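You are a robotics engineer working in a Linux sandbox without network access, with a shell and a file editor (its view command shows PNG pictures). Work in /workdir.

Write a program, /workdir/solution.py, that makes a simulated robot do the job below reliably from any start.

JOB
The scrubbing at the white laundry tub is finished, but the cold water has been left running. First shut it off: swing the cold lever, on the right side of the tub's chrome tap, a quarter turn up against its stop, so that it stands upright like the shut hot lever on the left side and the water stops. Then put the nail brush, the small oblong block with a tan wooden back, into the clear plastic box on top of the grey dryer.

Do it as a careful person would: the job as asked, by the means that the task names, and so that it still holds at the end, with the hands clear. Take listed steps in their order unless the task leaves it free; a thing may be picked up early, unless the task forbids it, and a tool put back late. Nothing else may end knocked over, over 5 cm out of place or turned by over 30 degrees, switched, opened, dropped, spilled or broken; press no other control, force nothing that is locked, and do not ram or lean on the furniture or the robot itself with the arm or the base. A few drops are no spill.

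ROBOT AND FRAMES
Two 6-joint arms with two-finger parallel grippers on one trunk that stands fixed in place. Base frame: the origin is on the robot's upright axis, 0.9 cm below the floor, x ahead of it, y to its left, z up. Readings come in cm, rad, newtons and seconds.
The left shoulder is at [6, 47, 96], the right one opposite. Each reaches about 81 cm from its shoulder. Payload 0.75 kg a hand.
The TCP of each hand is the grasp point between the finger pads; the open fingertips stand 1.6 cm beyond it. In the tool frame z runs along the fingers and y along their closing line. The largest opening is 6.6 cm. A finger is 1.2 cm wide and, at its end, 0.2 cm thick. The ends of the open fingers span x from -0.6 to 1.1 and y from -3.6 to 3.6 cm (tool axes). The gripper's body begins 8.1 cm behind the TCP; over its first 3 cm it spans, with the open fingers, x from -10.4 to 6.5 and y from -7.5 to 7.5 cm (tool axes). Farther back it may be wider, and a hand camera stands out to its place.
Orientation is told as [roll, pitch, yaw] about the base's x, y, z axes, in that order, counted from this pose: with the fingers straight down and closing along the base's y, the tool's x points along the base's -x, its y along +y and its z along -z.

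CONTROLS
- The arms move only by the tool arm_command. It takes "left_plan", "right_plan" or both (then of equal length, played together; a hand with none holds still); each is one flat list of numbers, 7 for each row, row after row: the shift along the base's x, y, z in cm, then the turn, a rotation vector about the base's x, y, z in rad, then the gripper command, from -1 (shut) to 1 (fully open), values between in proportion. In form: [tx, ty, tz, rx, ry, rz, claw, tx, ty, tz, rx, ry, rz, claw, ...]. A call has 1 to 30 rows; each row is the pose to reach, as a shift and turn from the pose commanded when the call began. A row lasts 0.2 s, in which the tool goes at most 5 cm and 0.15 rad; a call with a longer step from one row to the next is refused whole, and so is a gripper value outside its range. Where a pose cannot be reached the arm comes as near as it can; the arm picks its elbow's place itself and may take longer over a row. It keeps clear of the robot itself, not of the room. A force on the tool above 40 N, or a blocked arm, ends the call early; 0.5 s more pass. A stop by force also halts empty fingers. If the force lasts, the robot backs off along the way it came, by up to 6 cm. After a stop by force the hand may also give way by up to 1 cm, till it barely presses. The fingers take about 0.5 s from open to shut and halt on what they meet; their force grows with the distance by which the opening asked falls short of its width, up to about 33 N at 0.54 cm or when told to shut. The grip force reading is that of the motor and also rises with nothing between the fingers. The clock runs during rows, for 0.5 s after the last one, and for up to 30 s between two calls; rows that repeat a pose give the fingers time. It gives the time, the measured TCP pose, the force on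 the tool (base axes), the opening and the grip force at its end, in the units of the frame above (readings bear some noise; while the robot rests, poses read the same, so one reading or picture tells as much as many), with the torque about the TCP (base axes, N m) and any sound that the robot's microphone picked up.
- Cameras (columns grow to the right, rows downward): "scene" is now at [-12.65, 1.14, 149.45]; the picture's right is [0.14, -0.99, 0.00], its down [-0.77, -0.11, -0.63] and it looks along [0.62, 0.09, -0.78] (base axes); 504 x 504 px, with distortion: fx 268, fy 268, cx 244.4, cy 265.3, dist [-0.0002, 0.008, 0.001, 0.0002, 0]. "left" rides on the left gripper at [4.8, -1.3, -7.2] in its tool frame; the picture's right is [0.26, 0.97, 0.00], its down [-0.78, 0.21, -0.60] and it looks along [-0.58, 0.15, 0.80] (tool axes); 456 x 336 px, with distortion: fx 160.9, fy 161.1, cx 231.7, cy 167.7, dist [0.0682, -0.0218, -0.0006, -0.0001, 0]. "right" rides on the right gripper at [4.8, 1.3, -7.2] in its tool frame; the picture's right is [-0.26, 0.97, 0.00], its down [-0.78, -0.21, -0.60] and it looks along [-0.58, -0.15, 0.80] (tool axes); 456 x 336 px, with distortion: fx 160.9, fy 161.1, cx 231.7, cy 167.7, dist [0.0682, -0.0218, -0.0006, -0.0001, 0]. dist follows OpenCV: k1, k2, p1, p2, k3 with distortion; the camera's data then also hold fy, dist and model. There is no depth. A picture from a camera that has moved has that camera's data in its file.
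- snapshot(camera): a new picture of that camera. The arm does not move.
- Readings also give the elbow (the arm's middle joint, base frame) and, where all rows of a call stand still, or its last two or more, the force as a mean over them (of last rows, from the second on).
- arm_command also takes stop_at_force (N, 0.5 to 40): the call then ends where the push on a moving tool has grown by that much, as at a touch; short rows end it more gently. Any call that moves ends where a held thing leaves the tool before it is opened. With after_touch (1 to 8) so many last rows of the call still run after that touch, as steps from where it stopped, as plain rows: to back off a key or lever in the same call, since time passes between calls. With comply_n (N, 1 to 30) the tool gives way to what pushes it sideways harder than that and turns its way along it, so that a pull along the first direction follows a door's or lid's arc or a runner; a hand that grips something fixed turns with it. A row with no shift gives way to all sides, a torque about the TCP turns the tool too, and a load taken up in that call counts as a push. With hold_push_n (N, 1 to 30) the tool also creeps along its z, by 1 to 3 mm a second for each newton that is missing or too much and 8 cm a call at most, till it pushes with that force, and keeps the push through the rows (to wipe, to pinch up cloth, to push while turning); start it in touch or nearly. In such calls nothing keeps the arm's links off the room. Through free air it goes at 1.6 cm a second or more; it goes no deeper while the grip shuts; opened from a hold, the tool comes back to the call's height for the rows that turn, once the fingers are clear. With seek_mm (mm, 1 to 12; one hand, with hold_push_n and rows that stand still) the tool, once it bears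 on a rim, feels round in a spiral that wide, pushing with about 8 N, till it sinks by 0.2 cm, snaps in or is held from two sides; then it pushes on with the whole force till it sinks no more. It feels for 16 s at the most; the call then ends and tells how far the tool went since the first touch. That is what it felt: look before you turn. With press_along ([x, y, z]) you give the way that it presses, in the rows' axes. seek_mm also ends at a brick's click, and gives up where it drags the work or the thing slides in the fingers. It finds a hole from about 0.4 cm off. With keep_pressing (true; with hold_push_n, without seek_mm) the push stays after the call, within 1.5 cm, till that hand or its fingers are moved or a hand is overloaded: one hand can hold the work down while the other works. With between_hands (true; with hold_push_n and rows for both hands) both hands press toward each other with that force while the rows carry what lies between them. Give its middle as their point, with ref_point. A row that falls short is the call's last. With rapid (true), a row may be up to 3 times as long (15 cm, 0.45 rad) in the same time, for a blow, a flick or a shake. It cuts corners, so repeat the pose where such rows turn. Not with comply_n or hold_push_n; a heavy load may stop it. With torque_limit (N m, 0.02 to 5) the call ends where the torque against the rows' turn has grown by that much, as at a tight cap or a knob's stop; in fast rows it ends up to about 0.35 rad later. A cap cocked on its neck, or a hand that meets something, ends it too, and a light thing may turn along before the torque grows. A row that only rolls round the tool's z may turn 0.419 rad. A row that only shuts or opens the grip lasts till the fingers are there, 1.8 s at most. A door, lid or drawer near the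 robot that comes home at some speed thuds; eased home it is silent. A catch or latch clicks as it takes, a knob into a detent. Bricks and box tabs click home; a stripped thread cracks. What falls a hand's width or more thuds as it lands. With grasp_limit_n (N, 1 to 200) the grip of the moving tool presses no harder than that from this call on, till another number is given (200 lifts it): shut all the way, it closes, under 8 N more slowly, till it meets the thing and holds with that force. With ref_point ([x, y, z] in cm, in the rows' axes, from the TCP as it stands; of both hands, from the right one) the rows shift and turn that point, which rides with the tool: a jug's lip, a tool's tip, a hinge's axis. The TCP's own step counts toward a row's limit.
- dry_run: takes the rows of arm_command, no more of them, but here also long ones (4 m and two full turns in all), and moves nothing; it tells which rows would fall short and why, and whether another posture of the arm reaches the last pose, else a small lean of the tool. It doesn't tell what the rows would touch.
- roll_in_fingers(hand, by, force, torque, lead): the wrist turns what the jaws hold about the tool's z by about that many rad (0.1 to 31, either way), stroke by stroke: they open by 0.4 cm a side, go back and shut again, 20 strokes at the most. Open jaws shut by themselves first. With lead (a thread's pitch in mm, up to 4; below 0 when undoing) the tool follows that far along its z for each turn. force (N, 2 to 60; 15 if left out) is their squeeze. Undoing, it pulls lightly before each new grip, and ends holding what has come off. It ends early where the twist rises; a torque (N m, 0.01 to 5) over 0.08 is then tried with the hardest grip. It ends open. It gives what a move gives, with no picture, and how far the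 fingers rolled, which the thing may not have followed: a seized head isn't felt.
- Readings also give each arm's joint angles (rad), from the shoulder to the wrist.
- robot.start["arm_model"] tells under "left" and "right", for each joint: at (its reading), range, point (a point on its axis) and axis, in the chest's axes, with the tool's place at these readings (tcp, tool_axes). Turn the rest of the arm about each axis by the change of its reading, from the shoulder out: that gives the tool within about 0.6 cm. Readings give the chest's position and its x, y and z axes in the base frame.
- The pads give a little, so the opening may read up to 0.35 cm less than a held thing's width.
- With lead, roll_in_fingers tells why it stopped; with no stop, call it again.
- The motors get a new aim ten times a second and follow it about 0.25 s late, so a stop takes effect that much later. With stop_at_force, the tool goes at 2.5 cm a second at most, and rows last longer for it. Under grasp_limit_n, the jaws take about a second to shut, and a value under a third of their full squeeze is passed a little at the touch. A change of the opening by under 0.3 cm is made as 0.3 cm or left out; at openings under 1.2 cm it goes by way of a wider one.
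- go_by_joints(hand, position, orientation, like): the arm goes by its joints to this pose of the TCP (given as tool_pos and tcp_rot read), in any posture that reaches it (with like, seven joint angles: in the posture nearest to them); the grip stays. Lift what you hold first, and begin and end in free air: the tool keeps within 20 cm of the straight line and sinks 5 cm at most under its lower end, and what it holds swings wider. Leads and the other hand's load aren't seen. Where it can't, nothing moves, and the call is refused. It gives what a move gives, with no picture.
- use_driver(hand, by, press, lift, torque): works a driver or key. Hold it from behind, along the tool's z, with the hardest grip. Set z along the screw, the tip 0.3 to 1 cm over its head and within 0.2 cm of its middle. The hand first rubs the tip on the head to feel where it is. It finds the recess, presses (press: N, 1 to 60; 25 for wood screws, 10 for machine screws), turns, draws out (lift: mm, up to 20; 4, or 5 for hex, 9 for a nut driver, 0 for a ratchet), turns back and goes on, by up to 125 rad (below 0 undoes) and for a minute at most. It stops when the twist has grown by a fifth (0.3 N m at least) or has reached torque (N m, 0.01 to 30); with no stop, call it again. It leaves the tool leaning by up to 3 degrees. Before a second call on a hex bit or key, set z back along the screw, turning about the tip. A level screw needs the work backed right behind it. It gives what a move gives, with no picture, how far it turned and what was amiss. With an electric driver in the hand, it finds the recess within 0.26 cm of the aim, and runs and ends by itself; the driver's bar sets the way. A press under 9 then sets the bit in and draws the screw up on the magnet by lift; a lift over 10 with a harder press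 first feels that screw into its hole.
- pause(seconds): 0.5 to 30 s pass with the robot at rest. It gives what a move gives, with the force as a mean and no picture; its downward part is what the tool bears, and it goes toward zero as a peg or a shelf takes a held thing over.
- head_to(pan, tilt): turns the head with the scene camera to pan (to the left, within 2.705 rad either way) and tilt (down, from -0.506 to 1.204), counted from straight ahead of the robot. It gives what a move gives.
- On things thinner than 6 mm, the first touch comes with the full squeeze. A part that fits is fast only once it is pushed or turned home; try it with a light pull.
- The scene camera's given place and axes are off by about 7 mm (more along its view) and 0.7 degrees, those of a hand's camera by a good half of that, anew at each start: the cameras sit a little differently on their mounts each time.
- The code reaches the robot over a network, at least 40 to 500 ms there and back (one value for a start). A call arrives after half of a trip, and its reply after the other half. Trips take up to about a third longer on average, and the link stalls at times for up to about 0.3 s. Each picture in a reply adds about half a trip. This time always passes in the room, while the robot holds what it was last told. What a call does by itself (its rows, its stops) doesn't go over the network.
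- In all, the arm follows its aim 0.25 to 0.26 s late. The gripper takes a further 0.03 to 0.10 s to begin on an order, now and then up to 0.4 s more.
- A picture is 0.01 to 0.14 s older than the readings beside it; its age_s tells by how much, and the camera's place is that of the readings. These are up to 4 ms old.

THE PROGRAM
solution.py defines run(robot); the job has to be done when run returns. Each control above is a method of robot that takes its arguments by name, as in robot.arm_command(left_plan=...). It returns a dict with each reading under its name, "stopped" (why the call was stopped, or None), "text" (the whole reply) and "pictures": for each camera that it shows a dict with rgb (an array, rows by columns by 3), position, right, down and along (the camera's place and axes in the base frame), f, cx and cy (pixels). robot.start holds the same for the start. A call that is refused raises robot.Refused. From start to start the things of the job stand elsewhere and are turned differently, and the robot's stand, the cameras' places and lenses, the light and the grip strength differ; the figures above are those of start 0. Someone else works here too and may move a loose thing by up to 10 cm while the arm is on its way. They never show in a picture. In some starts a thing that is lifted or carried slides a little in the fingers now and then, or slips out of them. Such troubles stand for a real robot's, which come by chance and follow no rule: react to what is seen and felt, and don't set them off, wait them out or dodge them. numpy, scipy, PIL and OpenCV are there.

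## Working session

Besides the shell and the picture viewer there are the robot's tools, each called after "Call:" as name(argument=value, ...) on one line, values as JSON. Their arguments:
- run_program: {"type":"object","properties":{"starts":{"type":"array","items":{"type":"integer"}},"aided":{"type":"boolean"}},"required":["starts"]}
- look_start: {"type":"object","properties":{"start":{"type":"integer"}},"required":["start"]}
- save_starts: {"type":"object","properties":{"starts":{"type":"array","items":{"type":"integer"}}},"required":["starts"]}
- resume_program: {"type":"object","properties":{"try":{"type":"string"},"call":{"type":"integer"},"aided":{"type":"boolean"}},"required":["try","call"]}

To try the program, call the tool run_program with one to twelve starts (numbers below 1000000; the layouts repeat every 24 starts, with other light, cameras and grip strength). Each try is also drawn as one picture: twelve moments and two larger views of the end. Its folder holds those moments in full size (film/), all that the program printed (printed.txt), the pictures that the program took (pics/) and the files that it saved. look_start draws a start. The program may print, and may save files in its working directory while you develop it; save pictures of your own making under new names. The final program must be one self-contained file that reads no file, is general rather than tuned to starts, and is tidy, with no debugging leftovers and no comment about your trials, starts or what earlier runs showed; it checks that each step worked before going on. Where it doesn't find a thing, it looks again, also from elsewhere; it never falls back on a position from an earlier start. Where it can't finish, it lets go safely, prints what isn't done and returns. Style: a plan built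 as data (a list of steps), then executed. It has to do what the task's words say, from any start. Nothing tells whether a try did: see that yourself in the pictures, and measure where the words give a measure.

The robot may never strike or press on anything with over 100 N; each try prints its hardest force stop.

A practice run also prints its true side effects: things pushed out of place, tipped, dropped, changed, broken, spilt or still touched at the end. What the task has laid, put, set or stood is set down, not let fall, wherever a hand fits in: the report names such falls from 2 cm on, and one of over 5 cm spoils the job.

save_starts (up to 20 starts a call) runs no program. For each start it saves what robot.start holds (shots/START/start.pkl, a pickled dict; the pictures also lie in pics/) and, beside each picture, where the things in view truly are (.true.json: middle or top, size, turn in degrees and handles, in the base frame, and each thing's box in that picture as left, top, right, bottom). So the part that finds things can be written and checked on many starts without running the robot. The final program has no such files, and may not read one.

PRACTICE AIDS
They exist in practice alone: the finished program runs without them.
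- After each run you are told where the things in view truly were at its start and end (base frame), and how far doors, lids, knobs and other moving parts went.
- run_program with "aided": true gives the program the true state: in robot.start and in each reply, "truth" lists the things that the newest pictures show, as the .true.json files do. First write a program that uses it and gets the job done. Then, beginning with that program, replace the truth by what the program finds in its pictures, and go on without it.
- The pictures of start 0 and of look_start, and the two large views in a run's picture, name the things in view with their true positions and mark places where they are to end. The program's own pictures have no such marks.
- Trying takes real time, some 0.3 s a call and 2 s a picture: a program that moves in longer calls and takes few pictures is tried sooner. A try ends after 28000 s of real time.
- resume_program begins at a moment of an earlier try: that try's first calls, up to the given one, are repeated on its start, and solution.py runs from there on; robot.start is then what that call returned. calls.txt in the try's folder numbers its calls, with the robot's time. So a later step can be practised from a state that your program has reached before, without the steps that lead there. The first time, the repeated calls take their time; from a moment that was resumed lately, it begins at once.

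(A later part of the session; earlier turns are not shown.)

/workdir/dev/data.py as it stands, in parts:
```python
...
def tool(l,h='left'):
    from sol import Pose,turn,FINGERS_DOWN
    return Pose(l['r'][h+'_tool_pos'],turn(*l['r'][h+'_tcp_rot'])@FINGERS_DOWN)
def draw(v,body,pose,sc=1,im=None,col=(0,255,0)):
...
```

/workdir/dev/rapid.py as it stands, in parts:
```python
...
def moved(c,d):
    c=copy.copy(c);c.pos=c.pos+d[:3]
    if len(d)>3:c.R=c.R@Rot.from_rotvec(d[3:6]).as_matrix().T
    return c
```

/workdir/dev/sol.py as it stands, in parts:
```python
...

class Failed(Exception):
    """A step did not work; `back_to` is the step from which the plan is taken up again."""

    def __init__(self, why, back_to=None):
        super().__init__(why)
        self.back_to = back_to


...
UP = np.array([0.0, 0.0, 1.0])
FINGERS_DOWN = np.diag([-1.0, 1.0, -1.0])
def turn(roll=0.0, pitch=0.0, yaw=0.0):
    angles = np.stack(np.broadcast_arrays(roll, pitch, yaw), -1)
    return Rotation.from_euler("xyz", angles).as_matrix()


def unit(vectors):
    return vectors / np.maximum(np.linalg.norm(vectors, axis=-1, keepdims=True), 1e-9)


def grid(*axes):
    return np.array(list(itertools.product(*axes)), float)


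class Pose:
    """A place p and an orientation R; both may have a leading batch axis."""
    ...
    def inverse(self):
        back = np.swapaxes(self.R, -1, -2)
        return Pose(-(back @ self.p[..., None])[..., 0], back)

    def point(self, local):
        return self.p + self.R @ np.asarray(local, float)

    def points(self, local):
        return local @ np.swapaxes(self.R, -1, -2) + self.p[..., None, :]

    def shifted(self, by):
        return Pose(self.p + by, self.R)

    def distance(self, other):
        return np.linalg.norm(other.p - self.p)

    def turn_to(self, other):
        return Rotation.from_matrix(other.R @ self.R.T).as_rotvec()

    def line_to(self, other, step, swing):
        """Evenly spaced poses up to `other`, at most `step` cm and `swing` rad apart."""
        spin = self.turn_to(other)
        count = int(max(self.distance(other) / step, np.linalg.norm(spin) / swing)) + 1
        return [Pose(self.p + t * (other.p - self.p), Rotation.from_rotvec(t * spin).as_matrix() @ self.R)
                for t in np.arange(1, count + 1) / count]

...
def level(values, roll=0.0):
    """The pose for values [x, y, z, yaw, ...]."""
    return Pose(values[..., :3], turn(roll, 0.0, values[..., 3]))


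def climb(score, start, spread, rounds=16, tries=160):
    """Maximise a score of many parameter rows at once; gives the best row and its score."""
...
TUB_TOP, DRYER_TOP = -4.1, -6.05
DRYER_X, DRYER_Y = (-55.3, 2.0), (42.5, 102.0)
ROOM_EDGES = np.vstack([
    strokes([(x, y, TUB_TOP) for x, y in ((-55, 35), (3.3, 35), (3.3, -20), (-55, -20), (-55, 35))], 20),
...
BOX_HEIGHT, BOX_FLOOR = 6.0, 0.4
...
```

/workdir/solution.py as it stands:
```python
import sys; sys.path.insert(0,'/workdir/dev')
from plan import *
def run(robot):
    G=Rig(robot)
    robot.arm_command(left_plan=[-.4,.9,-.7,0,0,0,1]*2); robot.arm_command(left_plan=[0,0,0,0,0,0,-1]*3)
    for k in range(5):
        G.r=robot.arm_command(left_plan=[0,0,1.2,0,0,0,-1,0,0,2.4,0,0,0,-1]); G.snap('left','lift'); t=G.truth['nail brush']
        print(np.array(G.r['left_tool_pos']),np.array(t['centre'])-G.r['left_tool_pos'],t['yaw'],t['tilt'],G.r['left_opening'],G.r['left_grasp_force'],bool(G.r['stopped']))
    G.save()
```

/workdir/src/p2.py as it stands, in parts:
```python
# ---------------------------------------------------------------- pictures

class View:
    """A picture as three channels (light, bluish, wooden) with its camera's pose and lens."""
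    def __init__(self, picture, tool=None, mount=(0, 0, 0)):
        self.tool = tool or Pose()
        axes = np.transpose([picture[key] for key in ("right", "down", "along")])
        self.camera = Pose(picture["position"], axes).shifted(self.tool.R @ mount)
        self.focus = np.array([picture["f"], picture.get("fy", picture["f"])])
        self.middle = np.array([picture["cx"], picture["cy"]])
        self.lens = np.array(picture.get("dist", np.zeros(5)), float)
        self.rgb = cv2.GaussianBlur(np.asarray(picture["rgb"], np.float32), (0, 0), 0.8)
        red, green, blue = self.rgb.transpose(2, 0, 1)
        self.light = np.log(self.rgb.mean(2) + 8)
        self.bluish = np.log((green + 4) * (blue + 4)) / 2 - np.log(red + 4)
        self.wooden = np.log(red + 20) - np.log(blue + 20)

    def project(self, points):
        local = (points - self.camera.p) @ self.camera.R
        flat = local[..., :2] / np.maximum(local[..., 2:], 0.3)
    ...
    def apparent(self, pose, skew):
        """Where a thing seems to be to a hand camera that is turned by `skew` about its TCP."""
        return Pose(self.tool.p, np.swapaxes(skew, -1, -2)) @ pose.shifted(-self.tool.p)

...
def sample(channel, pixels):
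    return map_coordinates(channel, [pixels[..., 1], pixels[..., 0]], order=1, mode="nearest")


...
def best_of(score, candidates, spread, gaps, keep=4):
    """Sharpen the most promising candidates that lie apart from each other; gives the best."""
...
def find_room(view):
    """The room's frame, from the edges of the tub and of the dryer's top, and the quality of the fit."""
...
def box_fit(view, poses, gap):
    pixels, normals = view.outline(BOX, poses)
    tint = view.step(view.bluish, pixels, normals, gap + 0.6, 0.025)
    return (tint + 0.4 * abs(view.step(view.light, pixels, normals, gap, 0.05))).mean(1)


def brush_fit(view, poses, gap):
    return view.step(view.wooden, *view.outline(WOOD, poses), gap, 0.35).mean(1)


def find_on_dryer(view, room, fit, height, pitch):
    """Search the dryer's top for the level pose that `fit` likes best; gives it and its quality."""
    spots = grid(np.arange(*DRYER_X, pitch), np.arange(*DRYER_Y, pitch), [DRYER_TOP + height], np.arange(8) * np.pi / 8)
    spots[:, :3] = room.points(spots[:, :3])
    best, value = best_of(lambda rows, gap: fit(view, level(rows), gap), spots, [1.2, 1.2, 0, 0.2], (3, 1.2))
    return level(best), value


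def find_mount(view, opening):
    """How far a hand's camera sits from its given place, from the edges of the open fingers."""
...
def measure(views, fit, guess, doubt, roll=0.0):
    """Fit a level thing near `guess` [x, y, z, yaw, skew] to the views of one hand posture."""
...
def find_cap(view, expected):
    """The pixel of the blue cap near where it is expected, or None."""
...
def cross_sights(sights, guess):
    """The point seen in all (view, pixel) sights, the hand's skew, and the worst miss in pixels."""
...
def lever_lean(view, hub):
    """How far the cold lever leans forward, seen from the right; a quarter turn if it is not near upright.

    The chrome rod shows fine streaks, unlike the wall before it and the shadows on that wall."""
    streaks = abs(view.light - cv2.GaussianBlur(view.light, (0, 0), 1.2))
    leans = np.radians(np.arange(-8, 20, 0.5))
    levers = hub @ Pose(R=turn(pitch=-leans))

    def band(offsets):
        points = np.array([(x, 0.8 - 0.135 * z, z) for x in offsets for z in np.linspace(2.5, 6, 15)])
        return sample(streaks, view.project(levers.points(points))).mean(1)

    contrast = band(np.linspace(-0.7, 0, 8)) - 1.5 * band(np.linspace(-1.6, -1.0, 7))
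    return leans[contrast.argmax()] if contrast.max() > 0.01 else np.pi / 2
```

```bash
cd /workdir; python3 - <<'EOF'
s=open('src/p2.py').read()
s=s.replace("""        self.wooden = np.log(red + 20) - np.log(blue + 20)
""","""        self.wooden = np.log(red + 20) - np.log(blue + 20)
        robot_black = cv2.erode(self.light, np.ones((5, 5))) < np.percentile(self.light, 75) - 0.9
        self.bluish[robot_black] = np.nan
""")
s=s.replace("""    return (tint + 0.4 * abs(view.step(view.light, pixels, normals, gap, 0.05))).mean(1)""",
"""    return (tint + 0.4 * abs(view.step(view.light, pixels, normals, gap, 0.05)) * (tint != 0)).mean(1)""")
s=s.replace("contrast.max() > 0.01","contrast.max() > 0.02")
s+='''def water_runs(view, room):
    """Whether the stream's bluish puddle stands on the tub's floor."""
    def tint(*radii):
        circles = [(r * np.cos(a), r * np.sin(a), 0) for r in radii for a in np.linspace(0, 2 * np.pi, 40)]
        return np.nanmedian(sample(view.bluish, view.project(room.points(PUDDLE + circles))))

    return tint(5, 6, 7) - tint(11, 12, 13) > 0.015


def find_in_hand(view, before):
    """The pose of the held brush in the tool frame: it may have slid, or swung about the pads."""
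    def poses(rows):
        return Pose(rows[..., :3], turn(0.0, rows[..., 3], rows[..., 4]) @ before.R)

    def score(rows, gap):
        strain = ((rows[:, 1] - before.p[1]) / 0.6) ** 2 + (rows[:, 4] / 0.08) ** 2 + (rows[:, 3] / 0.8) ** 2
        return brush_fit(view, view.tool @ poses(rows), gap) - 0.004 * strain

    candidates = grid(np.arange(-4, 4.6, 0.5), before.p[1:2], np.arange(-2, 5.6, 0.5), np.arange(-2, 2.05, 0.125), [0])
    best, value = best_of(score, candidates, [0.4, 0.3, 0.4, 0.1, 0.04], (10, 2.5))
    return poses(best), value


'''
open('src/p2.py','w').write(s)
s=open('src/p1.py').read()
s=s.replace("ROOM_EDGES = np","PUDDLE = np.array([-26.0, 8.4, -29.7])\nROOM_EDGES = np")
s=s.replace('''class Failed(Exception):
    """A step did not work; `back_to` is the step from which the plan is taken up again."""

    def __init__(self, why, back_to=None):
        super().__init__(why)
        self.back_to = back_to
''','''class Failed(Exception):
    """A step of the plan did not work."""
''')
s=s.rstrip()+'''
RIM = np.vstack([grid(np.linspace(-7.3, 7.3, 13), (-5.3, 5.3), [BOX_HEIGHT]), grid((-7.3, 7.3), np.linspace(-5.3, 5.3, 11), [BOX_HEIGHT])])

# With its bristles the brush is a block, about as high as wide, whichever way it lies.
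BLOCK_MIDDLE = 1.7
BLOCK = grid((-4.5, 4.5), (-BLOCK_MIDDLE, BLOCK_MIDDLE), (-BLOCK_MIDDLE, BLOCK_MIDDLE))
Lie = namedtuple("Lie", "roll wood_height pad_height")
ON_BRISTLES, ON_SIDE, ON_BACK = Lie(0.0, 2.5, 1.9), Lie(np.pi / 2, 1.8, 1.9), Lie(np.pi, 0.9, 1.5)


'''
open('src/p1.py','w').write(s)
EOF
cat > src/p3.py <<'EOF'
# ---------------------------------------------------------------- arms

UPPER_ARM, FOREARM, HAND = 30.58, 30.0, 19.97
SHOULDER, ELBOW = 1, 2
STRETCHED = 0.95  # elbow bend under which joint friction reads almost like an overload
FULL_OPENING = 6.6


class Arm:
    """One arm. Its joints: yaw, shoulder (from upright), elbow (from straight), forearm roll, wrist bend, tool roll."""

    def __init__(self, job, side):
        self.job, self.side = job, side
        self.shoulder = np.array([6.0, 47.0 if side == "left" else -47.0, 96.0])
        self.aim = None  # the commanded pose; unknown after a stop
        self.grip = 1.0
        self.mount = np.zeros(3)
        self.trim = np.zeros((2, 6))
        self.wanted = self.slack = None

    @property
    def pose(self):
        reading = self.job.reading
        return Pose(reading[self.side + "_tool_pos"], turn(*reading[self.side + "_tcp_rot"]) @ FINGERS_DOWN)

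    @property
    def opening(self):
        return self.job.reading[self.side + "_opening"]

    def look(self):
        return View(self.job.robot.snapshot(camera=self.side)["pictures"][self.side], self.pose, self.mount)

    def bearing(self, point):
        return np.arctan2(point[1] - self.shoulder[1], point[0] - self.shoulder[0])

    def wrist(self, pose):
        return pose.p - HAND * pose.R[..., 2] - self.shoulder

    def joints(self, pose):
        x, y, z = self.wrist(pose).T
        elbow = np.arccos(np.clip((x * x + y * y + z * z - UPPER_ARM ** 2 - FOREARM ** 2) / (2 * UPPER_ARM * FOREARM), -1, 0.95))
        shoulder = np.arctan2(np.hypot(x, y), z) - np.arctan2(FOREARM * np.sin(elbow), UPPER_ARM + FOREARM * np.cos(elbow))
        yaw = np.arctan2(y, x)
        m = np.swapaxes(turn(0.0, shoulder + elbow, yaw), -1, -2) @ pose.R
        return np.stack([yaw, shoulder, elbow, np.arctan2(m[..., 1, 2], m[..., 0, 2]),
                         np.arccos(m[..., 2, 2]), np.arctan2(m[..., 2, 1], -m[..., 2, 0])], -1) if self.side == "left" else \
            np.stack([yaw, shoulder, elbow, np.arctan2(-m[..., 1, 2], -m[..., 0, 2]),
                      -np.arccos(m[..., 2, 2]), np.arctan2(-m[..., 2, 1], m[..., 2, 0])], -1)

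    def pose_at(self, q):
        upper, fore = turn(0.0, q[SHOULDER], q[0]), turn(0.0, q[SHOULDER] + q[ELBOW], q[0])
        hand = fore @ Rotation.from_euler("ZYZ", q[3:]).as_matrix()
        return Pose(self.shoulder + UPPER_ARM * upper[:, 2] + FOREARM * fore[:, 2] + HAND * hand[:, 2], hand)

    def play(self, q):
        """Where the soft joints come to rest beside their command: when rising (row 0) and falling (row 1)."""
        lever = np.hypot(*self.wrist(self.pose_at(q))[:2])
        return self.trim + [[-0.004, 0.004, -0.004, -0.005, -0.003, -0.002], [0.003, 0.00095 * lever, 0.015, 0.005, 0.006, 0.002]]

    def swing(self, pose):
        """Go through free air by the joints. This also makes the commanded pose known."""
        angles = self.joints(pose) + [0, -0.196, 0.196, 0, 0, 0]
        like = np.insert(angles * ([-1, 1, 1, -1, 1, -1] if self.side == "left" else 1), 2, 0)
        orientation = Rotation.from_matrix(pose.R @ FINGERS_DOWN).as_euler("xyz")
        reply = self.job.robot.go_by_joints(hand=self.side, position=pose.p.tolist(), orientation=orientation.tolist(), like=like.tolist())
        self.aim = pose
        if not self.job.note(reply):
            raise Failed(reply["stopped"])

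    def take_stock(self):
        """Take the place where the arm stands as the beginning of the next path."""
        if self.aim is None:
            q = self.joints(self.pose)
            self.swing(self.pose_at(q - [0.65, 0.35] @ self.play(q)))
        self.wanted = self.joints(self.pose)
        self.slack = self.wanted - self.joints(self.aim)

    def send(self, aims, **options):
        """Command these poses one after the other; False if the arm was stopped."""
        rows = [row for a, b in zip([self.aim] + aims, aims) for row in a.line_to(b, 4.8, 0.145)]
        for first in range(0, len(rows), 30):
            part = rows[first:first + 30]
            plan = np.ravel([[*(row.p - self.aim.p), *self.aim.turn_to(row), self.grip] for row in part])
            reply = self.job.robot.arm_command(**{self.side + "_plan": plan.tolist()}, **options)
            self.aim = part[-1]
            if not self.job.note(reply):
                return False
        return True

    def follow(self, path, in_turns=False):
        """Go on along a path of poses, leading each joint by its play; False if the arm was stopped."""
        aims = []
        for pose in path:
            q = self.joints(pose)
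            change, play = q - self.wanted, self.play(q)
            moving = abs(change) > 0.003
            self.slack = np.where(moving, np.where(change > 0, *play), self.slack)
            if in_turns and q[ELBOW] < STRETCHED and change[SHOULDER] * change[ELBOW] < 0:
                # Shoulder and elbow go one by one, the one that lifts the hand first, so that their frictions don't add up.
                lifts, lowers = (SHOULDER, ELBOW) if change[SHOULDER] < 0 else (ELBOW, SHOULDER)
                halfway = q - self.slack
                halfway[lowers] = self.wanted[lowers] - play[:, lowers].mean()
                wrist = self.shoulder + self.wrist(self.pose_at(halfway))
                self.slack[lifts] = play[:, lifts].mean()
                aims += [Pose(wrist + HAND * pose.R[:, 2], pose.R)] * 3 + [self.pose_at(q - self.slack)] * 2
            aims.append(self.pose_at(q - self.slack))
            self.wanted = np.where(moving, q, self.wanted)
        return self.send(aims + aims[-1:])

    def move(self, goal, step=3.0, free=True):
        """Go straight to a pose. A move that ends `free` of contact refines the joints' play."""
        for _ in range(4):
            self.take_stock()
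            start, end = self.wanted, self.joints(goal)
            stretched = min(start[ELBOW], end[ELBOW]) < STRETCHED
            stations = [self.pose, goal]
            if np.linalg.norm(self.pose.turn_to(goal)) > 1:
                stations.insert(1, Pose((self.pose.p + goal.p) / 2, self.pose_at((start + end) / 2).R))
            path = [pose for a, b in zip(stations, stations[1:]) for pose in a.line_to(b, step, 0.1)]
            path = [pose for a, b in zip([self.pose] + path, path)
                    for pose in (a.line_to(b, 0.9, 0.04) if self.joints(b)[ELBOW] < STRETCHED else [b])]
            if self.follow(path, in_turns=True):
                if free and not stretched:
                    miss = (self.joints(self.pose) - end) * (abs(end - start) > 0.02)
                    way = (self.slack > self.play(end).mean(0)).astype(int), np.arange(6)
                    self.trim[way] = np.clip(self.trim[way] + 0.6 * miss, -0.02, 0.02)
                return
            if not stretched or "force" not in self.job.reading["stopped"]:
                break
        raise Failed(self.job.reading["stopped"])

    def set_fingers(self, opening, **options):
        self.take_stock()
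        self.grip = float(np.clip(2 * opening / FULL_OPENING - 1, -1, 1))
        self.send([self.aim] * 4, **options)


EOF
python3 - <<'EOF'
s=open('/workdir/src/p3.py').read()
a=s.index("        return np.stack([yaw, shoulder, elbow, np.arctan2(m"); b=s.index("    def pose_at")
s=s[:a]+'''        k = 1 if self.side == "left" else -1  # the left wrist works bent down, the right one bent up
        return np.stack([yaw, shoulder, elbow, np.arctan2(k * m[..., 1, 2], k * m[..., 0, 2]),
                         k * np.arccos(m[..., 2, 2]), np.arctan2(k * m[..., 2, 1], -k * m[..., 2, 0])], -1)

'''+s[b:]
open('/workdir/src/p3.py','w').write(s)
EOF
cat > src/p4.py <<'EOF'
# ---------------------------------------------------------------- choosing the grip and the placing

PAD = np.array([0.3, 0.0, 0.7])  # where the pads bear, in the tool frame
CARRY_HEIGHT = BOX_HEIGHT + 2.5  # of the brush's lowest corner
Placing = namedtuple("Placing", "value tool clearance fall")


def grip_in_block(tilt, slide, lie):
    """The tool's pose in the frame of the brush's block, leaning back by `tilt`."""
    hand = turn(pitch=-tilt) @ FINGERS_DOWN
    return Pose([slide, 0, lie.pad_height - BLOCK_MIDDLE] - hand @ PAD, hand)


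def hand_clearance(tool, opening):
    """The distance between the left hand and the box's rim, for tool poses in the box's frame."""
    x, y, z = np.moveaxis(tool.inverse().points(RIM), -1, 0)
    back = 1.6 - z
    fingers = np.max([0.9 * (abs(y) - opening / 2 - 0.1 - 0.45 * back), x - 0.86 - 0.27 * back, -x - 0.11 - 0.36 * back, -back], 0)
    camera = np.sqrt((x - 5.3) ** 2 + (y + 1.4) ** 2 + np.maximum(z + 7.9, 0) ** 2) - 1.4
    body = np.max([z + 8.1, abs(y) - 6.5, x - 3, -x - 10.4], 0)
    return np.min([fingers, camera, body], 0).min(-1)


def awkwardness(arm, tool):
    """A cost for poses near full stretch, a straight wrist or the end of a joint's range."""
    forearm, bend, roll = arm.joints(tool).T[3:]
    excess = [np.linalg.norm(arm.wrist(tool), axis=-1) - 57, 10 * (0.28 - bend * np.cos(forearm)), 10 * (bend - 1.9), 10 * (abs(roll) - 2.6)]
    return 0.25 * (np.maximum(excess, 0) ** 3).sum(0)


def plan_placing(arm, box, grip):
    """The best tool pose (in the box's frame) for letting go of a block held with `grip`."""
    def judge(rows):
        attitude = turn(*rows[:, 3:].T)
        lowest = Pose(R=attitude).points(BLOCK)[..., 2].min(1)
        block = Pose(np.c_[rows[:, :2], BOX_FLOOR + abs(rows[:, 2]) - lowest], attitude)
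        tool = block @ grip
        walls = ([6.6, 4.6] - abs(block.points(BLOCK)[..., :2])).min((1, 2))
        rim = hand_clearance(tool, 4.6)
        fall = block.p[:, 2] - BLOCK_MIDDLE - BOX_FLOOR
        cost = np.exp(1 - walls / 0.7) + np.exp(0.5 - rim / 0.5) + 0.6 * fall ** 2 + 0.2 * fall
        cost += np.maximum(awkwardness(arm, box @ tool), awkwardness(arm, box @ tool.shifted(CARRY_HEIGHT * UP)))
        return Placing(-cost, tool, np.minimum(walls, rim), fall)

    ends = [yaw for yaw in (0.0, np.pi) if np.cos(box.yaw + yaw - arm.bearing(box.p)) > -0.3]
    rows = [climb(lambda rows: judge(rows).value, [0, 0, 0, 0, 0, yaw], [1, 0.6, 0.3, 0.2, 0.2, 0.2], 20)[0] for yaw in ends]
    value, tool, clearance, fall = judge(np.array(rows))
    i = value.argmax()
    return Placing(value[i], Pose(tool.p[i], tool.R[i]), clearance[i], fall[i])


def plan_grip(arm, box, brush):
    """The half turns (0 or pi), tilt and slide of the grip that suits both the picking and the placing."""
    options = []
    for tilt, slide in ((0, 0), (0.2, 0), (0.35, 0), (0.5, 0), (0.35, -0.8), (0.5, -0.8)):
        grip = grip_in_block(tilt, slide, ON_BRISTLES)
        value = plan_placing(arm, box, grip).value - 0.5 * tilt ** 2 - 0.3 * abs(slide)
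        for end in (0.0, np.pi):
            tool = Pose([*brush.p[:2], box.p[2] + BLOCK_MIDDLE], turn(yaw=brush.yaw + end)) @ grip
            way = tool @ Pose(np.outer([0, -4, -8, -15], UP))
            rim = hand_clearance(box.inverse() @ way, FULL_OPENING).min()
            twist = 1 - np.cos(brush.yaw + end - arm.bearing(brush.p))
            options.append((value - np.exp(1 - rim / 0.7) - awkwardness(arm, way).max() - 0.3 * twist, end, tilt, slide))
    return max(options)[1:]


EOF
cat > src/p5.py <<'EOF'
# ---------------------------------------------------------------- the job's state

PARK = {"left": Pose([22, 66, 113], turn(yaw=0.6) @ FINGERS_DOWN),
        "right": Pose([46, -58, 106], turn(0, -1.4, 0.3) @ FINGERS_DOWN)}
HEAD_POSES = [(0.0, 0.72), (0.25, 0.8), (-0.1, 0.62)]
SEEN_ROOM, SEEN_BOX, SEEN_BRUSH = 0.5, 0.65, 0.33  # the least qualities of a fit that count as found
TIP = np.array([-0.11, 0.0, 1.6])  # upper corner of the shut fingertips, in the tool frame
GRIP_FORCE = 15.0


class Job:
    """The robot and what is known so far."""

    def __init__(self, robot):
        self.robot, self.reading = robot, robot.start
        self.left, self.right = Arm(self, "left"), Arm(self, "right")
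        self.head_poses = itertools.cycle(HEAD_POSES)
        self.room = self.box = self.brush = None  # as the head camera sees them
        self.hub = self.hub_skew = None  # in the right arm's readings
        self.box_shift = self.box_skew = None  # from the head camera's box to the left arm's readings
        self.choice = None  # end, tilt and slide of the grip
        self.lie = self.held = self.picked_at = None
        self.placing = None
        self.times_at_stop = 0

    def note(self, reply):
        """Keep the readings of a reply; False if the call was stopped, which resets both arms' commands."""
        self.reading = reply
        if reply["stopped"]:
            self.left.aim = self.right.aim = None
        return not reply["stopped"]

    def look(self):
        return View(self.robot.snapshot(camera="scene")["pictures"]["scene"])

    def turn_head(self):
        pan, tilt = next(self.head_poses)
        self.note(self.robot.head_to(pan=pan, tilt=tilt))

    def survey(self):
        """Yield head pictures in which the room is found: first as the head stands, then from its other poses."""
        for _ in HEAD_POSES:
            view = self.look()
            room, quality = find_room(view)
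            if quality > SEEN_ROOM:
                self.room = room
                yield view
            self.turn_head()

    @property
    def holding(self):
        return self.left.grip == -1 and self.left.opening > 1.2

    @property
    def grip(self):
        """The tool's pose in the frame of the held brush's block."""
        block = self.held @ Pose(R=turn(-self.lie.roll)) @ Pose((BLOCK_MIDDLE - self.lie.wood_height) * UP)
        return Pose(block.p * [1, 0, 1], block.R).inverse()

    def at_box(self, tool):
        """The left arm's reading for a true tool pose in the box's frame."""
        box = level(np.r_[self.box.p, self.box.yaw] + self.box_shift)
        return unskewed(box @ tool, self.box_skew)


def unskewed(tool, skew):
    return Pose(tool.p, skew.T @ tool.R)


# ---------------------------------------------------------------- steps: the lever

def get_ready(job):
    for arm in (job.left, job.right):
        arm.swing(PARK[arm.side])
        arm.mount = arm.mount + find_mount(arm.look(), arm.opening)
    job.turn_head()


def locate_tub(job):
    if next(job.survey(), None) is None:
        raise Failed("the tub is not to be seen")


def tip_at(hub, tip, pitch=-1.33, yaw=0.5):
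    """The right hand, almost level and coming from the right, with its fingertip at `tip` in the hub's frame."""
    hand = hub.R @ turn(0, pitch, yaw) @ FINGERS_DOWN
    return Pose(hub.point(tip) - hand @ TIP, hand)


def measure_hub(job):
    arm, hub, sights, miss = job.right, job.room, [], np.inf
    for tip in ((-10, -13, 4), (-4, -12, 3), (-3, -6, 3), (-6, -5, 5), (-9, -4, 2.5)):
        arm.move(tip_at(hub, tip).shifted([0, 0, 0]))
        if arm.grip > -1:
            arm.set_fingers(0)
        view = arm.look()
        cap = find_cap(view, hub.p)
        if cap is not None:
            sights.append((view, cap))
            place, job.hub_skew, miss = cross_sights(sights, job.room.p)
            hub = Pose(place, hub.R)
        elif not sights and tip[0] > -10:
            break
    if len(sights) < 3 or miss > 6:
        raise Failed("the blue cap of the cold lever is not found")
    job.hub = hub


def lift_lever(job):
    """Carry the lever from below through most of its quarter turn, on top of the shut fingers."""
    arm, hub = job.right, job.hub
    last_yaw = min(0.5, arm.bearing(hub.p) - hub.yaw + 0.27)  # a straighter hand saves reach

    def station(x, z):
        part = (x + 5) / 4
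        return tip_at(hub, (x, 2.0 - 0.5 * part, z), -1.33 - 0.15 * part, 0.5 + (last_yaw - 0.5) * part)

    arm.move(tip_at(hub, (-11, -3, 0)))
    arm.move(tip_at(hub, (-10, 0.7, -1.9)))
    arm.move(station(-5.1, -1.8), step=1.0, free=False)
    last, lead = arm.pose_at(arm.wanted), np.array([0, 0, 0.7])
    for x, z in ((-4.7, 0.6), (-4.1, 2.3), (-3.2, 3.6), (-2.1, 4.4), (-1.0, 4.7)):
        for _ in range(4):
            goal = station(x, z).shifted(hub.R @ lead)
            if not arm.follow(last.line_to(goal, 0.4, 0.02)):
                arm.take_stock()
                last = arm.pose
                continue
            lag = hub.R.T @ (station(x, z).point(TIP) - arm.pose.point(TIP))
            last, lead = goal, np.clip(lead + 0.7 * lag, [0, -2.5, -0.5], [0, 0.5, 4.0])
            if lag[2] < 1.0:
                break
        else:
            raise Failed("the cold lever does not give way")


def press_lever_home(job):
    """Creep forward till the lever's stop halts the hand twice at the same place."""
    arm, hub, halted = job.right, job.hub, -np.inf
    for _ in range(12):
        x, y, _ = hub.inverse().point(arm.pose.point(TIP))
        if x > 2.4 or y > 4.2:
            return
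        creep = hub.R @ [0.06, -0.06 if y > 1.8 else 0, 0]
        if not arm.send([arm.aim.shifted(creep * row) for row in range(1, 9)]):
            x = hub.inverse().point(arm.pose.point(TIP))[0]
            if x < halted + 0.15:
                job.times_at_stop += 1
                return
            halted = x
            arm.take_stock()


def swing_lever(job):
    lift_lever(job)
    press_lever_home(job)


def back_off_tap(job):
    arm, hub = job.right, job.hub or job.room
    x, y, z = hub.inverse().point(arm.pose.point(TIP))
    if x > -9 and y > -2:
        way_out = (-5, -3, 0) if z > 3 else (-10 - x, -3, -0.3 * (z > -1))
        arm.move(arm.pose.shifted(hub.R @ way_out), step=1.5, free=False)


def check_lever(job):
    arm = job.right
    back_off_tap(job)
    arm.move(tip_at(job.hub, (-4, -14, 6.5)))
    arm.set_fingers(FULL_OPENING)
    view = arm.look()
    lean = lever_lean(view, view.apparent(job.hub, job.hub_skew))
    arm.swing(PARK["right"])
    if job.times_at_stop < (1 if lean < np.radians(7) else 2):
        raise Failed("the cold lever does not stand upright against its stop")
    if water_runs(job.look(), job.room):
        raise Failed("the water still runs")


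def leave_tap(job):
    back_off_tap(job)
    job.right.move(tip_at(job.hub or job.room, (-13, -12, 6)))
    job.right.swing(PARK["right"])
    job.turn_head()


# ---------------------------------------------------------------- steps: the brush

def dryer_views(job):
    """Yield pictures of the dryer's top: the head's, then one by the left hand from above."""
    yield from job.survey()
    job.left.swing(job.room @ Pose([-45, 65, 24], FINGERS_DOWN))
    view = job.left.look()
    job.left.swing(PARK["left"])
    yield view


def in_box(box, brush):
    return (abs(box.inverse().point(brush.p)[:2]) < [5.0, 4.2]).all()


def locate_things(job):
    for view in dryer_views(job):
        job.box, box_quality = find_on_dryer(view, job.room, box_fit, 0.0, 2.0)
        job.brush, brush_quality = find_on_dryer(view, job.room, brush_fit, ON_BRISTLES.wood_height, 1.5)
        if box_quality > SEEN_BOX and brush_quality > SEEN_BRUSH:
            return
    raise Failed("the box or the brush is not to be seen on the dryer")


def measure_box(job):
    """Look into the box with the empty hand, held as it will be for the placing."""
    arm = job.left
    job.choice = plan_grip(arm, job.box, job.brush)
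    tool = plan_placing(arm, job.box, grip_in_block(*job.choice[1:], ON_BRISTLES)).tool
    job.box_shift, job.box_skew = np.zeros(4), np.eye(3)
    lookouts = [job.at_box(tool.shifted(up * UP) @ Pose(-back * UP)) for up, back in ((5, 16), (7, 9), (9, 3))]
    above = lookouts[0].shifted(6 * UP)
    arm.swing(above)
    views = []
    for lookout in lookouts:
        arm.move(lookout)
        views.append(arm.look())
    arm.move(above)
    job.box = box_now(job)
    guess = np.r_[job.box.p, job.box.yaw, 0, 0, 0]
    found, quality = measure(views, box_fit, guess, [1.6, 1.6, 1.0, 0.07, 0.05, 0.05, 0.05])
    if quality[:2].min() < 0.35:
        raise Failed("the box is not where it was seen")
    job.box_shift, job.box_skew = (found - guess)[:4], Rotation.from_rotvec(found[4:]).as_matrix()


def box_now(job):
    """The box as the head sees it now, perhaps partly hidden: the known pose, unless it has clearly been moved."""
    view = job.look()
    box, quality = find_on_dryer(view, job.room, box_fit, 0.0, 2.0)
    staying = box_fit(view, Pose(job.box.p[None], job.box.R[None]), 1.2)[0]
    if quality < max(staying + 0.2, 0.5):
        return job.box
    return box if np.cos(box.yaw - job.box.yaw) > 0 else box @ Pose(R=turn(yaw=np.pi))


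def pick_brush(job):
    """Close in on the brush along the fingers, measuring it on the way, and grip it across its width."""
    arm, (end, tilt, slide) = job.left, job.choice
    dryer = job.box.p[2] + job.box_shift[2]
    doubt = [1.6, 1.6, 0.6, 0.07, 0.05, 0.05, 0.05]
    guesses = {lie: np.r_[job.brush.p[:2], dryer + lie.wood_height, job.brush.yaw + end, 0, 0, 0]
               for lie in (ON_BRISTLES, ON_SIDE, ON_BACK)}
    lie, found, views = ON_BRISTLES, guesses[ON_BRISTLES], []

    def tool(back):
        block = level(found).shifted((BLOCK_MIDDLE - lie.wood_height) * UP)
        return unskewed(block @ grip_in_block(tilt, slide, lie) @ Pose(-back * UP), Rotation.from_rotvec(found[4:]).as_matrix())

    arm.swing(tool(15).shifted(4 * UP))
    for back in (15, 8.5, 4.5, 0):
        arm.move(tool(back), step=2.0 if back else 1.0, free=back > 0)
        views.append(arm.look())
        fits = {way: measure(views, brush_fit, guesses[way], doubt, way.roll) for way in (guesses if len(views) < 4 else [lie])}
        lie = max(fits, key=lambda way: fits[way][1].mean() - 0.03 * (fits[way][0][2] - guesses[way][2]) ** 2 - 0.01 * way.roll)
        found, quality = fits[lie]
        if quality.min() < 0.25 or quality[0] < 0.4:
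            raise Failed("the brush is not where it was seen")
    if arm.pose.distance(tool(0)) > 0.5:
        arm.move(tool(0), step=0.5, free=False)
    arm.set_fingers(0, grasp_limit_n=GRIP_FORCE)
    job.lie, job.picked_at = lie, level(found).shifted(-lie.wood_height * UP)
    job.held = grip_in_block(tilt, slide, lie).inverse() @ Pose((lie.wood_height - BLOCK_MIDDLE) * UP, turn(lie.roll))
    if not 1.2 < arm.opening < 4.3:
        raise Failed("the fingers did not close on the brush")


def check_hold(job):
    """See how the brush sits in the fingers; True if that has changed."""
    if not job.holding:
        raise Failed("the brush slipped out of the fingers")
    before = job.held
    held, quality = find_in_hand(job.left.look(), before)
    if quality > 0.2:
        job.held = held
    return job.held.distance(before) > 0.5 or np.linalg.norm(job.held.turn_to(before)) > 0.12


def raised(job, tool, floor, height):
    """The tool pose moved up or down till the held brush's lowest corner is `height` over the floor."""
    return tool.shifted((floor + height - (tool @ job.grip.inverse()).points(BLOCK)[:, 2].min()) * UP)


def lift_brush(job):
    for _ in range(3):
        job.left.move(raised(job, job.left.pose, job.picked_at.p[2], CARRY_HEIGHT + 0.5), step=1.5)
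        if not check_hold(job):
            return


def lower_into_box(job):
    """Carry the brush over the box and down into it; begin anew from above if it or the box has shifted."""
    arm = job.left
    for _ in range(5):
        placing = plan_placing(arm, level(np.r_[job.box.p, job.box.yaw] + job.box_shift), job.grip)
        if placing.clearance < -0.3 or placing.fall > 2.6 or placing.value < -12:
            raise Failed("the brush cannot be set down in the box as it is held")
        for height, step in ((CARRY_HEIGHT, 2.0), (3.5, 1.0)):
            arm.move(job.at_box(raised(job, placing.tool, 0.0, height)), step, free=height > BOX_HEIGHT)
            slid, before, job.box = check_hold(job), job.box, box_now(job)
            if slid or job.box is not before:
                break
        else:
            arm.move(job.at_box(placing.tool), step=0.6, free=False)
            return
        arm.move(raised(job, arm.pose, job.picked_at.p[2], CARRY_HEIGHT + 0.5), step=1.5, free=False)
    raise Failed("the brush or the box keeps shifting")


def let_go(job):
    arm = job.left
    arm.set_fingers(max(arm.opening, 3.5) + 1.1)
    leave_dryer(job)


def put_back(job):
    """Lay the held brush on a free spot of the dryer. If it hangs aslant, it is laid over on its lower end."""
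    arm, floor = job.left, job.picked_at.p[2]
    block = arm.pose @ job.grip.inverse()
    if block.points(BLOCK)[:, 2].min() < floor + 1:
        return
    spots = job.room.points(grid(np.arange(-44, -24, 2.0), np.arange(54, 70, 2.0), [DRYER_TOP]))
    spot = max(spots, key=lambda p: min(np.linalg.norm(p - job.box.p), 20) - 0.2 * np.linalg.norm(p - job.picked_at.p))
    arm.move(raised(job, arm.pose, floor, CARRY_HEIGHT + 0.5), step=1.5, free=False)
    hands = [Pose(spot, job.picked_at.R @ turn(pitch=-tilt) @ FINGERS_DOWN) for tilt in np.linspace(-0.25, 0.55, 17)]
    tool = min(hands, key=lambda hand: abs((hand @ job.grip.inverse()).R[2, 0]))
    arm.move(raised(job, tool, floor, CARRY_HEIGHT + 0.5), step=2.0)
    tool = raised(job, tool, floor, -0.2)
    arm.move(tool, step=1.0, free=False)
    block = tool @ job.grip.inverse()
    corner = min(block.points(BLOCK), key=lambda point: point[2])
    rising = block.R[:, 0] * np.sign(block.R[2, 0])
    spin = unit(np.cross(UP, rising)) * np.arcsin(rising[2])
    pad = tool.point(PAD) - corner
    arm.set_fingers(0, grasp_limit_n=4.0)
    arm.take_stock()
    arm.follow([tool.shifted(Rotation.from_rotvec(t * spin).apply(pad) - pad) for t in np.linspace(0, 1, 14)])


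def leave_dryer(job):
    """Let go of what the left hand holds, on the dryer, and take the hand up and away."""
    arm = job.left
    if job.holding:
        put_back(job)
    if arm.grip == -1 and arm.opening > 1.2:
        arm.set_fingers(arm.opening + 1.1)
    height = arm.pose.p[2] - job.room.p[2] - DRYER_TOP
    if height < 12:
        arm.move(arm.pose.shifted((13 - height) * UP), step=1.5, free=False)
    if height < 18:
        arm.move(arm.pose @ Pose(-8 * UP), free=False)
    arm.swing(PARK["left"])
    arm.set_fingers(FULL_OPENING)


def check_brush(job):
    locate_things(job)
    if not in_box(job.box, job.brush):
        raise Failed("the brush does not lie in the box")


# ---------------------------------------------------------------- the plan

Stage = namedtuple("Stage", "goal steps retreat tries")
PLAN = [
    Stage("bring the hands and the head into place", [get_ready], None, 2),
    Stage("shut off the cold water", [locate_tub, measure_hub, swing_lever, check_lever], leave_tap, 4),
    Stage("put the nail brush into the box",
          [locate_things, measure_box, pick_brush, lift_brush, lower_into_box, let_go, check_brush], leave_dryer, 7),
]


def attempt(job, steps):
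    try:
        for step in steps:
            step(job)
    except (Failed, job.robot.Refused) as trouble:
        print(f"{step.__name__}: {trouble}")
        return False
    return True


def carry_out(job, stage):
    for _ in range(stage.tries):
        if attempt(job, stage.steps):
            return True
        if stage.retreat and not any(attempt(job, [stage.retreat]) for _ in range(3)):
            break
    return False


def run(robot):
    job = Job(robot)
    for number, stage in enumerate(PLAN):
        if not carry_out(job, stage):
            print("Not done:", "; ".join(rest.goal for rest in PLAN[number:]))
            return
    print("Done: the cold water is off and the nail brush lies in the box.")
EOF
cat > src/dev_tail.py <<'EOF'


# ---- DEV WRAPPER
import pickle as _pk, traceback as _tb
np.set_printoptions(precision=2,suppress=True,linewidth=170)
_f=None
def say(*a): print(*a,file=_f,flush=True)
def _fmt(x):
    if isinstance(x,Pose): return f"<{x.p} {np.degrees(Rotation.from_matrix(x.R).as_euler('xyz')).round()}>"
    if isinstance(x,tuple): return ' '.join(_fmt(y) for y in x)
    if isinstance(x,np.ndarray) and x.shape==(3,3): return str(np.degrees(Rotation.from_matrix(x).as_rotvec()))
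    if isinstance(x,(float,np.floating)): return '%.2f'%x
    return str(x)
class _Robot:
    def __init__(s,r): s._r=r; s.start=r.start; s.Refused=r.Refused; s.log=[]; s.last=r.start; s.tag=''; s.truth={}
    def snapshot(s,camera):
        r=s._r.snapshot(camera=camera)
        for t in r.get('truth',[]) or []: s.truth[t['name']]=t
        s.log.append(dict(cam=camera,tag=s.tag,pic=r['pictures'][camera],truth=dict(s.truth),r={k:v for k,v in s.last.items() if k!='pictures'}))
        say('  snap',len(s.log)-1,camera); return r
    def __getattr__(s,n):
        def call(**k):
            r=s.last=getattr(s._r,n)(**k); h=k.get('hand','left' if 'left_plan' in k else 'right')
            say('  ',n[:3],h[0],len(k.get(h+'_plan',[]))//7,'t',r['clock'],np.array(r[h+'_tool_pos']),'F',r[h+'_wrist_force'],'op',r[h+'_opening'],'STOP '+r['stopped'][:90] if r['stopped'] else '')
            if h=='right' and _J and _J[0].hub is not None and s.tag in('lift_lever','press_lever_home'):
                say('    TIP',_J[0].hub.inverse().point(Pose(r['right_tool_pos'],turn(*r['right_tcp_rot'])@FINGERS_DOWN).point(TIP)))
            return r
        return call
_J=[]
def _wrap(n,step):
    f=globals()[n]
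    def g(*a,**k):
        if step: _J[:]=[a[0]]; a[0].robot.tag=n; say('STEP',n)
        try: r=f(*a,**k)
        except Failed as e: say('FAIL',n,e); raise
        if r is not None: say('=',n,_fmt(r))
        return r
    g.__name__=n; globals()[n]=g
for _n in 'find_room find_on_dryer find_mount measure cross_sights lever_lean water_runs find_in_hand plan_grip plan_placing'.split(): _wrap(_n,0)
for _n in set([f.__name__ for st in PLAN for f in st.steps]+'lift_lever press_lever_home put_back leave_tap leave_dryer'.split()): _wrap(_n,1)
PLAN=[st._replace(steps=[globals()[f.__name__] for f in st.steps],retreat=st.retreat and globals()[st.retreat.__name__]) for st in PLAN]
_move=Arm.move
def _m(s,goal,*a,**k):
    _move(s,goal,*a,**k); say('    err',s.pose.p-goal.p,'reach %.1f'%np.linalg.norm(s.wrist(goal)))
Arm.move=_m
_run=run
def run(robot):
    global _f
    _f=open('dbg.txt','w'); r=_Robot(robot)
    try: _run(r)
    except Exception: say(_tb.format_exc()); raise
    finally: _pk.dump(r.log,open('log.pkl','wb'))
EOF
cat > dev/mk.sh <<'EOF'
cd /workdir; cat src/p[1-8].py > dev/sol.py; cat dev/sol.py src/dev_tail.py > solution.py; python3 -c "import solution"
EOF
sh dev/mk.sh; cat > dev/t.py <<'EOF'
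from sol import *
import json,time
np.set_printoptions(precision=2,suppress=True,linewidth=170)
arm=Arm(None,'left'); R=Arm(None,'right')
for s in range(24):
    T={t['name']:t for c in('left','right','scene') for t in json.load(open(f'../shots/{s}/pics/000_{c}.true.json'))['things']}
    t=T['food tub']; box=level(np.r_[t['centre'][:2],t['foot_top_z'][0],np.radians(t['yaw']+90)]); t=T['nail brush']; br=level(np.r_[t['centre'],np.radians(t['yaw'])])
    t0=time.time(); ch=plan_grip(arm,box,br); g=grip_in_block(*ch[1:],ON_BRISTLES); p=plan_placing(arm,box,g)
    tool=br@Pose(R=turn(yaw=ch[0]))@g
    t=T['cold tap'];hub=Pose(t['pivot'],turn(yaw=t['axis'][0]))@Pose([0,-3.2,0]); ly=min(0.5, R.bearing(hub.p) - hub.yaw + 0.27); e=tip_at(hub,(.5,1.5,4.7),-1.48,ly)
    print(s,np.array(ch[1:]),'v %.1f cl %.2f fall %.1f'%(p.value,p.clearance,p.fall),'reach %.1f'%np.linalg.norm(arm.wrist((box@p.tool).shifted(8*UP))),arm.joints(box@p.tool)[3:],arm.joints(tool)[3:],'%.1f'%hand_clearance(box.inverse()@tool,6.6),'| %.2f %.1f'%(ly,np.linalg.norm(R.wrist(e))),R.joints(e)[3:5])
print(time.time()-t0,R.joints(PARK['right']),arm.joints(PARK['left']))
EOF
cd dev; python3 t.py
```

```text
0 [0 0] v -0.5 cl 0.77 fall 0.1 reach 52.3 [ 0.    1.22 -0.87] [0.   0.97 1.47] 11.1 | 0.50 53.6 [-0.57 -0.41]
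1 [0.35 0.  ] v -7.3 cl -0.13 fall 2.4 reach 58.2 [-0.62  0.4   0.77] [-0.32  0.85  0.95] 7.4 | 0.50 52.6 [-0.62 -0.5 ]
2 [0.2 0. ] v -0.7 cl 0.63 fall 0.2 reach 57.2 [-0.08  1.13  0.69] [ 0.15  0.83 -0.7 ] 6.7 | 0.28 55.8 [-0.93 -0.43]
3 [0 0] v -0.5 cl 0.77 fall 0.1 reach 57.1 [-0.01  1.25  1.7 ] [ 0.    0.91 -0.23] 4.7 | 0.47 52.3 [-0.73 -0.54]
4 [0.5 0. ] v -3.6 cl 0.07 fall 1.3 reach 57.9 [-0.57  0.86  0.84] [ 0.73  0.67 -1.58] 15.0 | 0.50 54.0 [-0.55 -0.41]
5 [0.2 0. ] v -0.6 cl 0.62 fall 0.1 reach 57.0 [-0.04  1.16  0.26] [ 0.13  0.74 -0.54] 8.4 | 0.50 54.3 [-0.79 -0.44]
6 [0.5 0. ] v -2.1 cl 0.26 fall 1.0 reach 57.5 [ 0.11  0.6  -0.11] [ 0.41  0.55 -0.75] 12.0 | 0.43 56.3 [-0.97 -0.42]
7 [0.2 0. ] v -7.3 cl -0.05 fall 2.4 reach 57.9 [ 0.67  0.68 -0.91] [ 0.05  0.9  -0.21] 7.8 | 0.50 51.3 [-0.68 -0.52]
8 [0.2 0. ] v -1.1 cl 0.50 fall 0.3 reach 57.5 [ 0.18  1.15 -1.49] [-0.22  0.93  1.19] 6.8 | 0.50 53.4 [-0.73 -0.47]
9 [0 0] v -0.5 cl 0.78 fall 0.2 reach 57.2 [0.07 1.3  0.63] [0.   0.98 0.8 ] 6.5 | 0.50 52.9 [-0.69 -0.48]
10 [0.2 0. ] v -8.2 cl -0.10 fall 2.5 reach 57.9 [-0.72  0.61  0.92] [ 0.23  1.04 -1.77] 13.0 | 0.46 53.5 [-0.77 -0.51]
11 [0 0] v -0.5 cl 0.77 fall 0.1 reach 53.5 [0.   1.25 0.55] [0.   0.94 0.58] 6.1 | 0.50 53.7 [-0.65 -0.43]
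12 [0.5 0. ] v -1.2 cl 0.45 fall 0.5 reach 57.3 [-0.24  0.77  0.66] [ 0.04  0.39 -0.06] 9.9 | 0.50 54.7 [-0.79 -0.46]
13 [0 0] v -0.5 cl 0.78 fall 0.1 reach 51.2 [-0.01  1.17  0.32] [ 0.    0.88 -0.32] 4.7 | 0.50 52.8 [-0.54 -0.45]
14 [0 0] v -0.5 cl 0.77 fall 0.1 reach 57.1 [-0.02  1.33 -0.15] [0.   0.95 0.24] 4.7 | 0.50 52.7 [-0.51 -0.46]
15 [0 0] v -0.5 cl 0.77 fall 0.1 reach 56.5 [0.01 1.33 0.08] [0.   0.92 1.31] 7.7 | 0.50 55.1 [-0.73 -0.4 ]
16 [0.35 0.  ] v -0.8 cl 0.50 fall 0.2 reach 57.1 [ 0.23  1.06 -0.93] [ 0.2   0.58 -0.47] 9.5 | 0.50 52.3 [-0.73 -0.52]
17 [0 0] v -0.7 cl 0.76 fall 0.2 reach 57.3 [-0.04  1.23  1.86] [0.   1.01 0.65] 4.7 | 0.46 55.7 [-0.92 -0.44]
18 [0 0] v -0.5 cl 0.77 fall 0.1 reach 56.2 [0.   1.33 0.72] [-0.    0.95  0.9 ] 6.0 | 0.50 53.7 [-0.68 -0.44]
19 [0.5 0. ] v -1.1 cl 0.42 fall 0.3 reach 57.2 [ 0.44  1.01 -1.29] [-0.57  1.08  1.98] 7.7 | 0.50 56.1 [-0.86 -0.42]
20 [0 0] v -0.5 cl 0.78 fall 0.1 reach 52.9 [-0.    1.2  -0.92] [ 0.    0.92 -0.25] 4.7 | 0.50 52.4 [-0.68 -0.52]
21 [0 0] v -0.5 cl 0.77 fall 0.2 reach 57.1 [-0.07  1.29 -0.82] [0.   1.05 0.78] 3.5 | 0.38 55.0 [-0.89 -0.45]
22 [0 0] v -0.5 cl 0.78 fall 0.1 reach 52.9 [-0.    1.21  0.93] [0.   0.91 1.15] 2.1 | 0.42 55.0 [-0.85 -0.47]
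23 [0.5 0. ] v -5.2 cl -0.03 fall 1.9 reach 58.2 [ 0.22  0.39 -0.29] [ 0.61  0.74 -1.34] 13.5 | 0.50 55.2 [-0.78 -0.41]
0.2107088565826416 [-0.67  0.08  2.1  -1.36 -0.98  0.95] [ 0.87 -0.14  1.49 -0.    1.8   0.27]
```

```bash
cd /workdir; cat > dev/ed.py <<'EOF'
def sub(path,*pairs):
    path='/workdir/src/'+path; s=open(path).read()
    for a,b in zip(pairs[::2],pairs[1::2]):
        assert s.count(a)==1,(s.count(a),a)
        s=s.replace(a,b)
    open(path,'w').write(s)
EOF
cd dev; python3 - <<'EOF'
from ed import sub
sub('p4.py',"""    excess = [np.linalg.norm(arm.wrist(tool), axis=-1) - 57, 10 * (0.28 - bend * np.cos(forearm)), 10 * (bend - 1.9), 10 * (abs(roll) - 2.6)]
    return 0.25 * (np.maximum(excess, 0) ** 3).sum(0)""",
"""    reach = np.linalg.norm(arm.wrist(tool), axis=-1)
    excess = [2 * (reach - REACH + 0.7), 10 * (0.28 - bend * np.cos(forearm)), 10 * (bend - 1.9), 10 * (abs(roll) - 2.6)]
    return 0.25 * (np.maximum(excess, 0) ** 3).sum(0) + 0.03 * np.maximum(reach - 54, 0) ** 2""",
"""        cost += np.maximum(awkwardness(arm, box @ tool), awkwardness(arm, box @ tool.shifted(CARRY_HEIGHT * UP)))
        return Placing(-cost, tool""","""        return Placing(-cost - awkwardness(arm, box @ tool), tool""",
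"0.6 * fall ** 2 + 0.2 * fall","0.45 * fall ** 2 + 0.2 * fall")
sub('p3.py',"SHOULDER, ELBOW = 1, 2\n","REACH = 59.2  # of the wrist from the shoulder\nSHOULDER, ELBOW = 1, 2\n",
"self.wanted[lowers] - play[:, lowers].mean()","self.wanted[lowers] - play[:, lowers] @ [0.25, 0.75]",
"self.slack[lifts] = play[:, lifts].mean()","self.slack[lifts] = play[:, lifts] @ [0.8, 0.2]",
"    def joints(self, pose):","""    def in_reach(self, pose):
        \"\"\"The pose, drawn level toward the shoulder if it is too far.\"\"\"
        wrist = self.wrist(pose)
        excess = np.hypot(*wrist[:2]) - np.sqrt(REACH ** 2 - wrist[2] ** 2)
        return pose.shifted(-max(excess, 0) * unit(wrist * [1, 1, 0]))

    def joints(self, pose):""",
"""        for _ in range(4):
            self.take_stock()""","""        goal = self.in_reach(goal)
        for _ in range(4):
            self.take_stock()""")
sub('p5.py',"tip_at(hub, tip).shifted([0, 0, 0])","tip_at(hub, tip)")
EOF
sh mk.sh; python3 t.py | cut -c1-75 | sed -n '2p;5p;7p;8p;11p;24p'
```

```text
1 [0.5 0. ] v -4.6 cl 0.07 fall 1.8 reach 60.1 [-0.46  0.61  0.62] [-0.55  
4 [0.5 0. ] v -2.4 cl 0.26 fall 0.7 reach 60.3 [-0.58  1.09  1.08] [ 0.73  
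6 [0.5 0. ] v -1.7 cl 0.44 fall 0.6 reach 59.7 [ 0.15  0.84 -0.04] [ 0.41  
7 [0.5 0. ] v -4.8 cl 0.07 fall 1.7 reach 60.6 [ 0.55  0.95 -0.77] [ 0.23  
10 [0.2 0. ] v -6.0 cl 0.08 fall 2.2 reach 60.3 [-0.55  0.85  0.79] [ 0.23 
23 [0.5 0. ] v -3.5 cl 0.11 fall 1.3 reach 60.2 [ 0.11  0.63 -0.13] [ 0.61 
```

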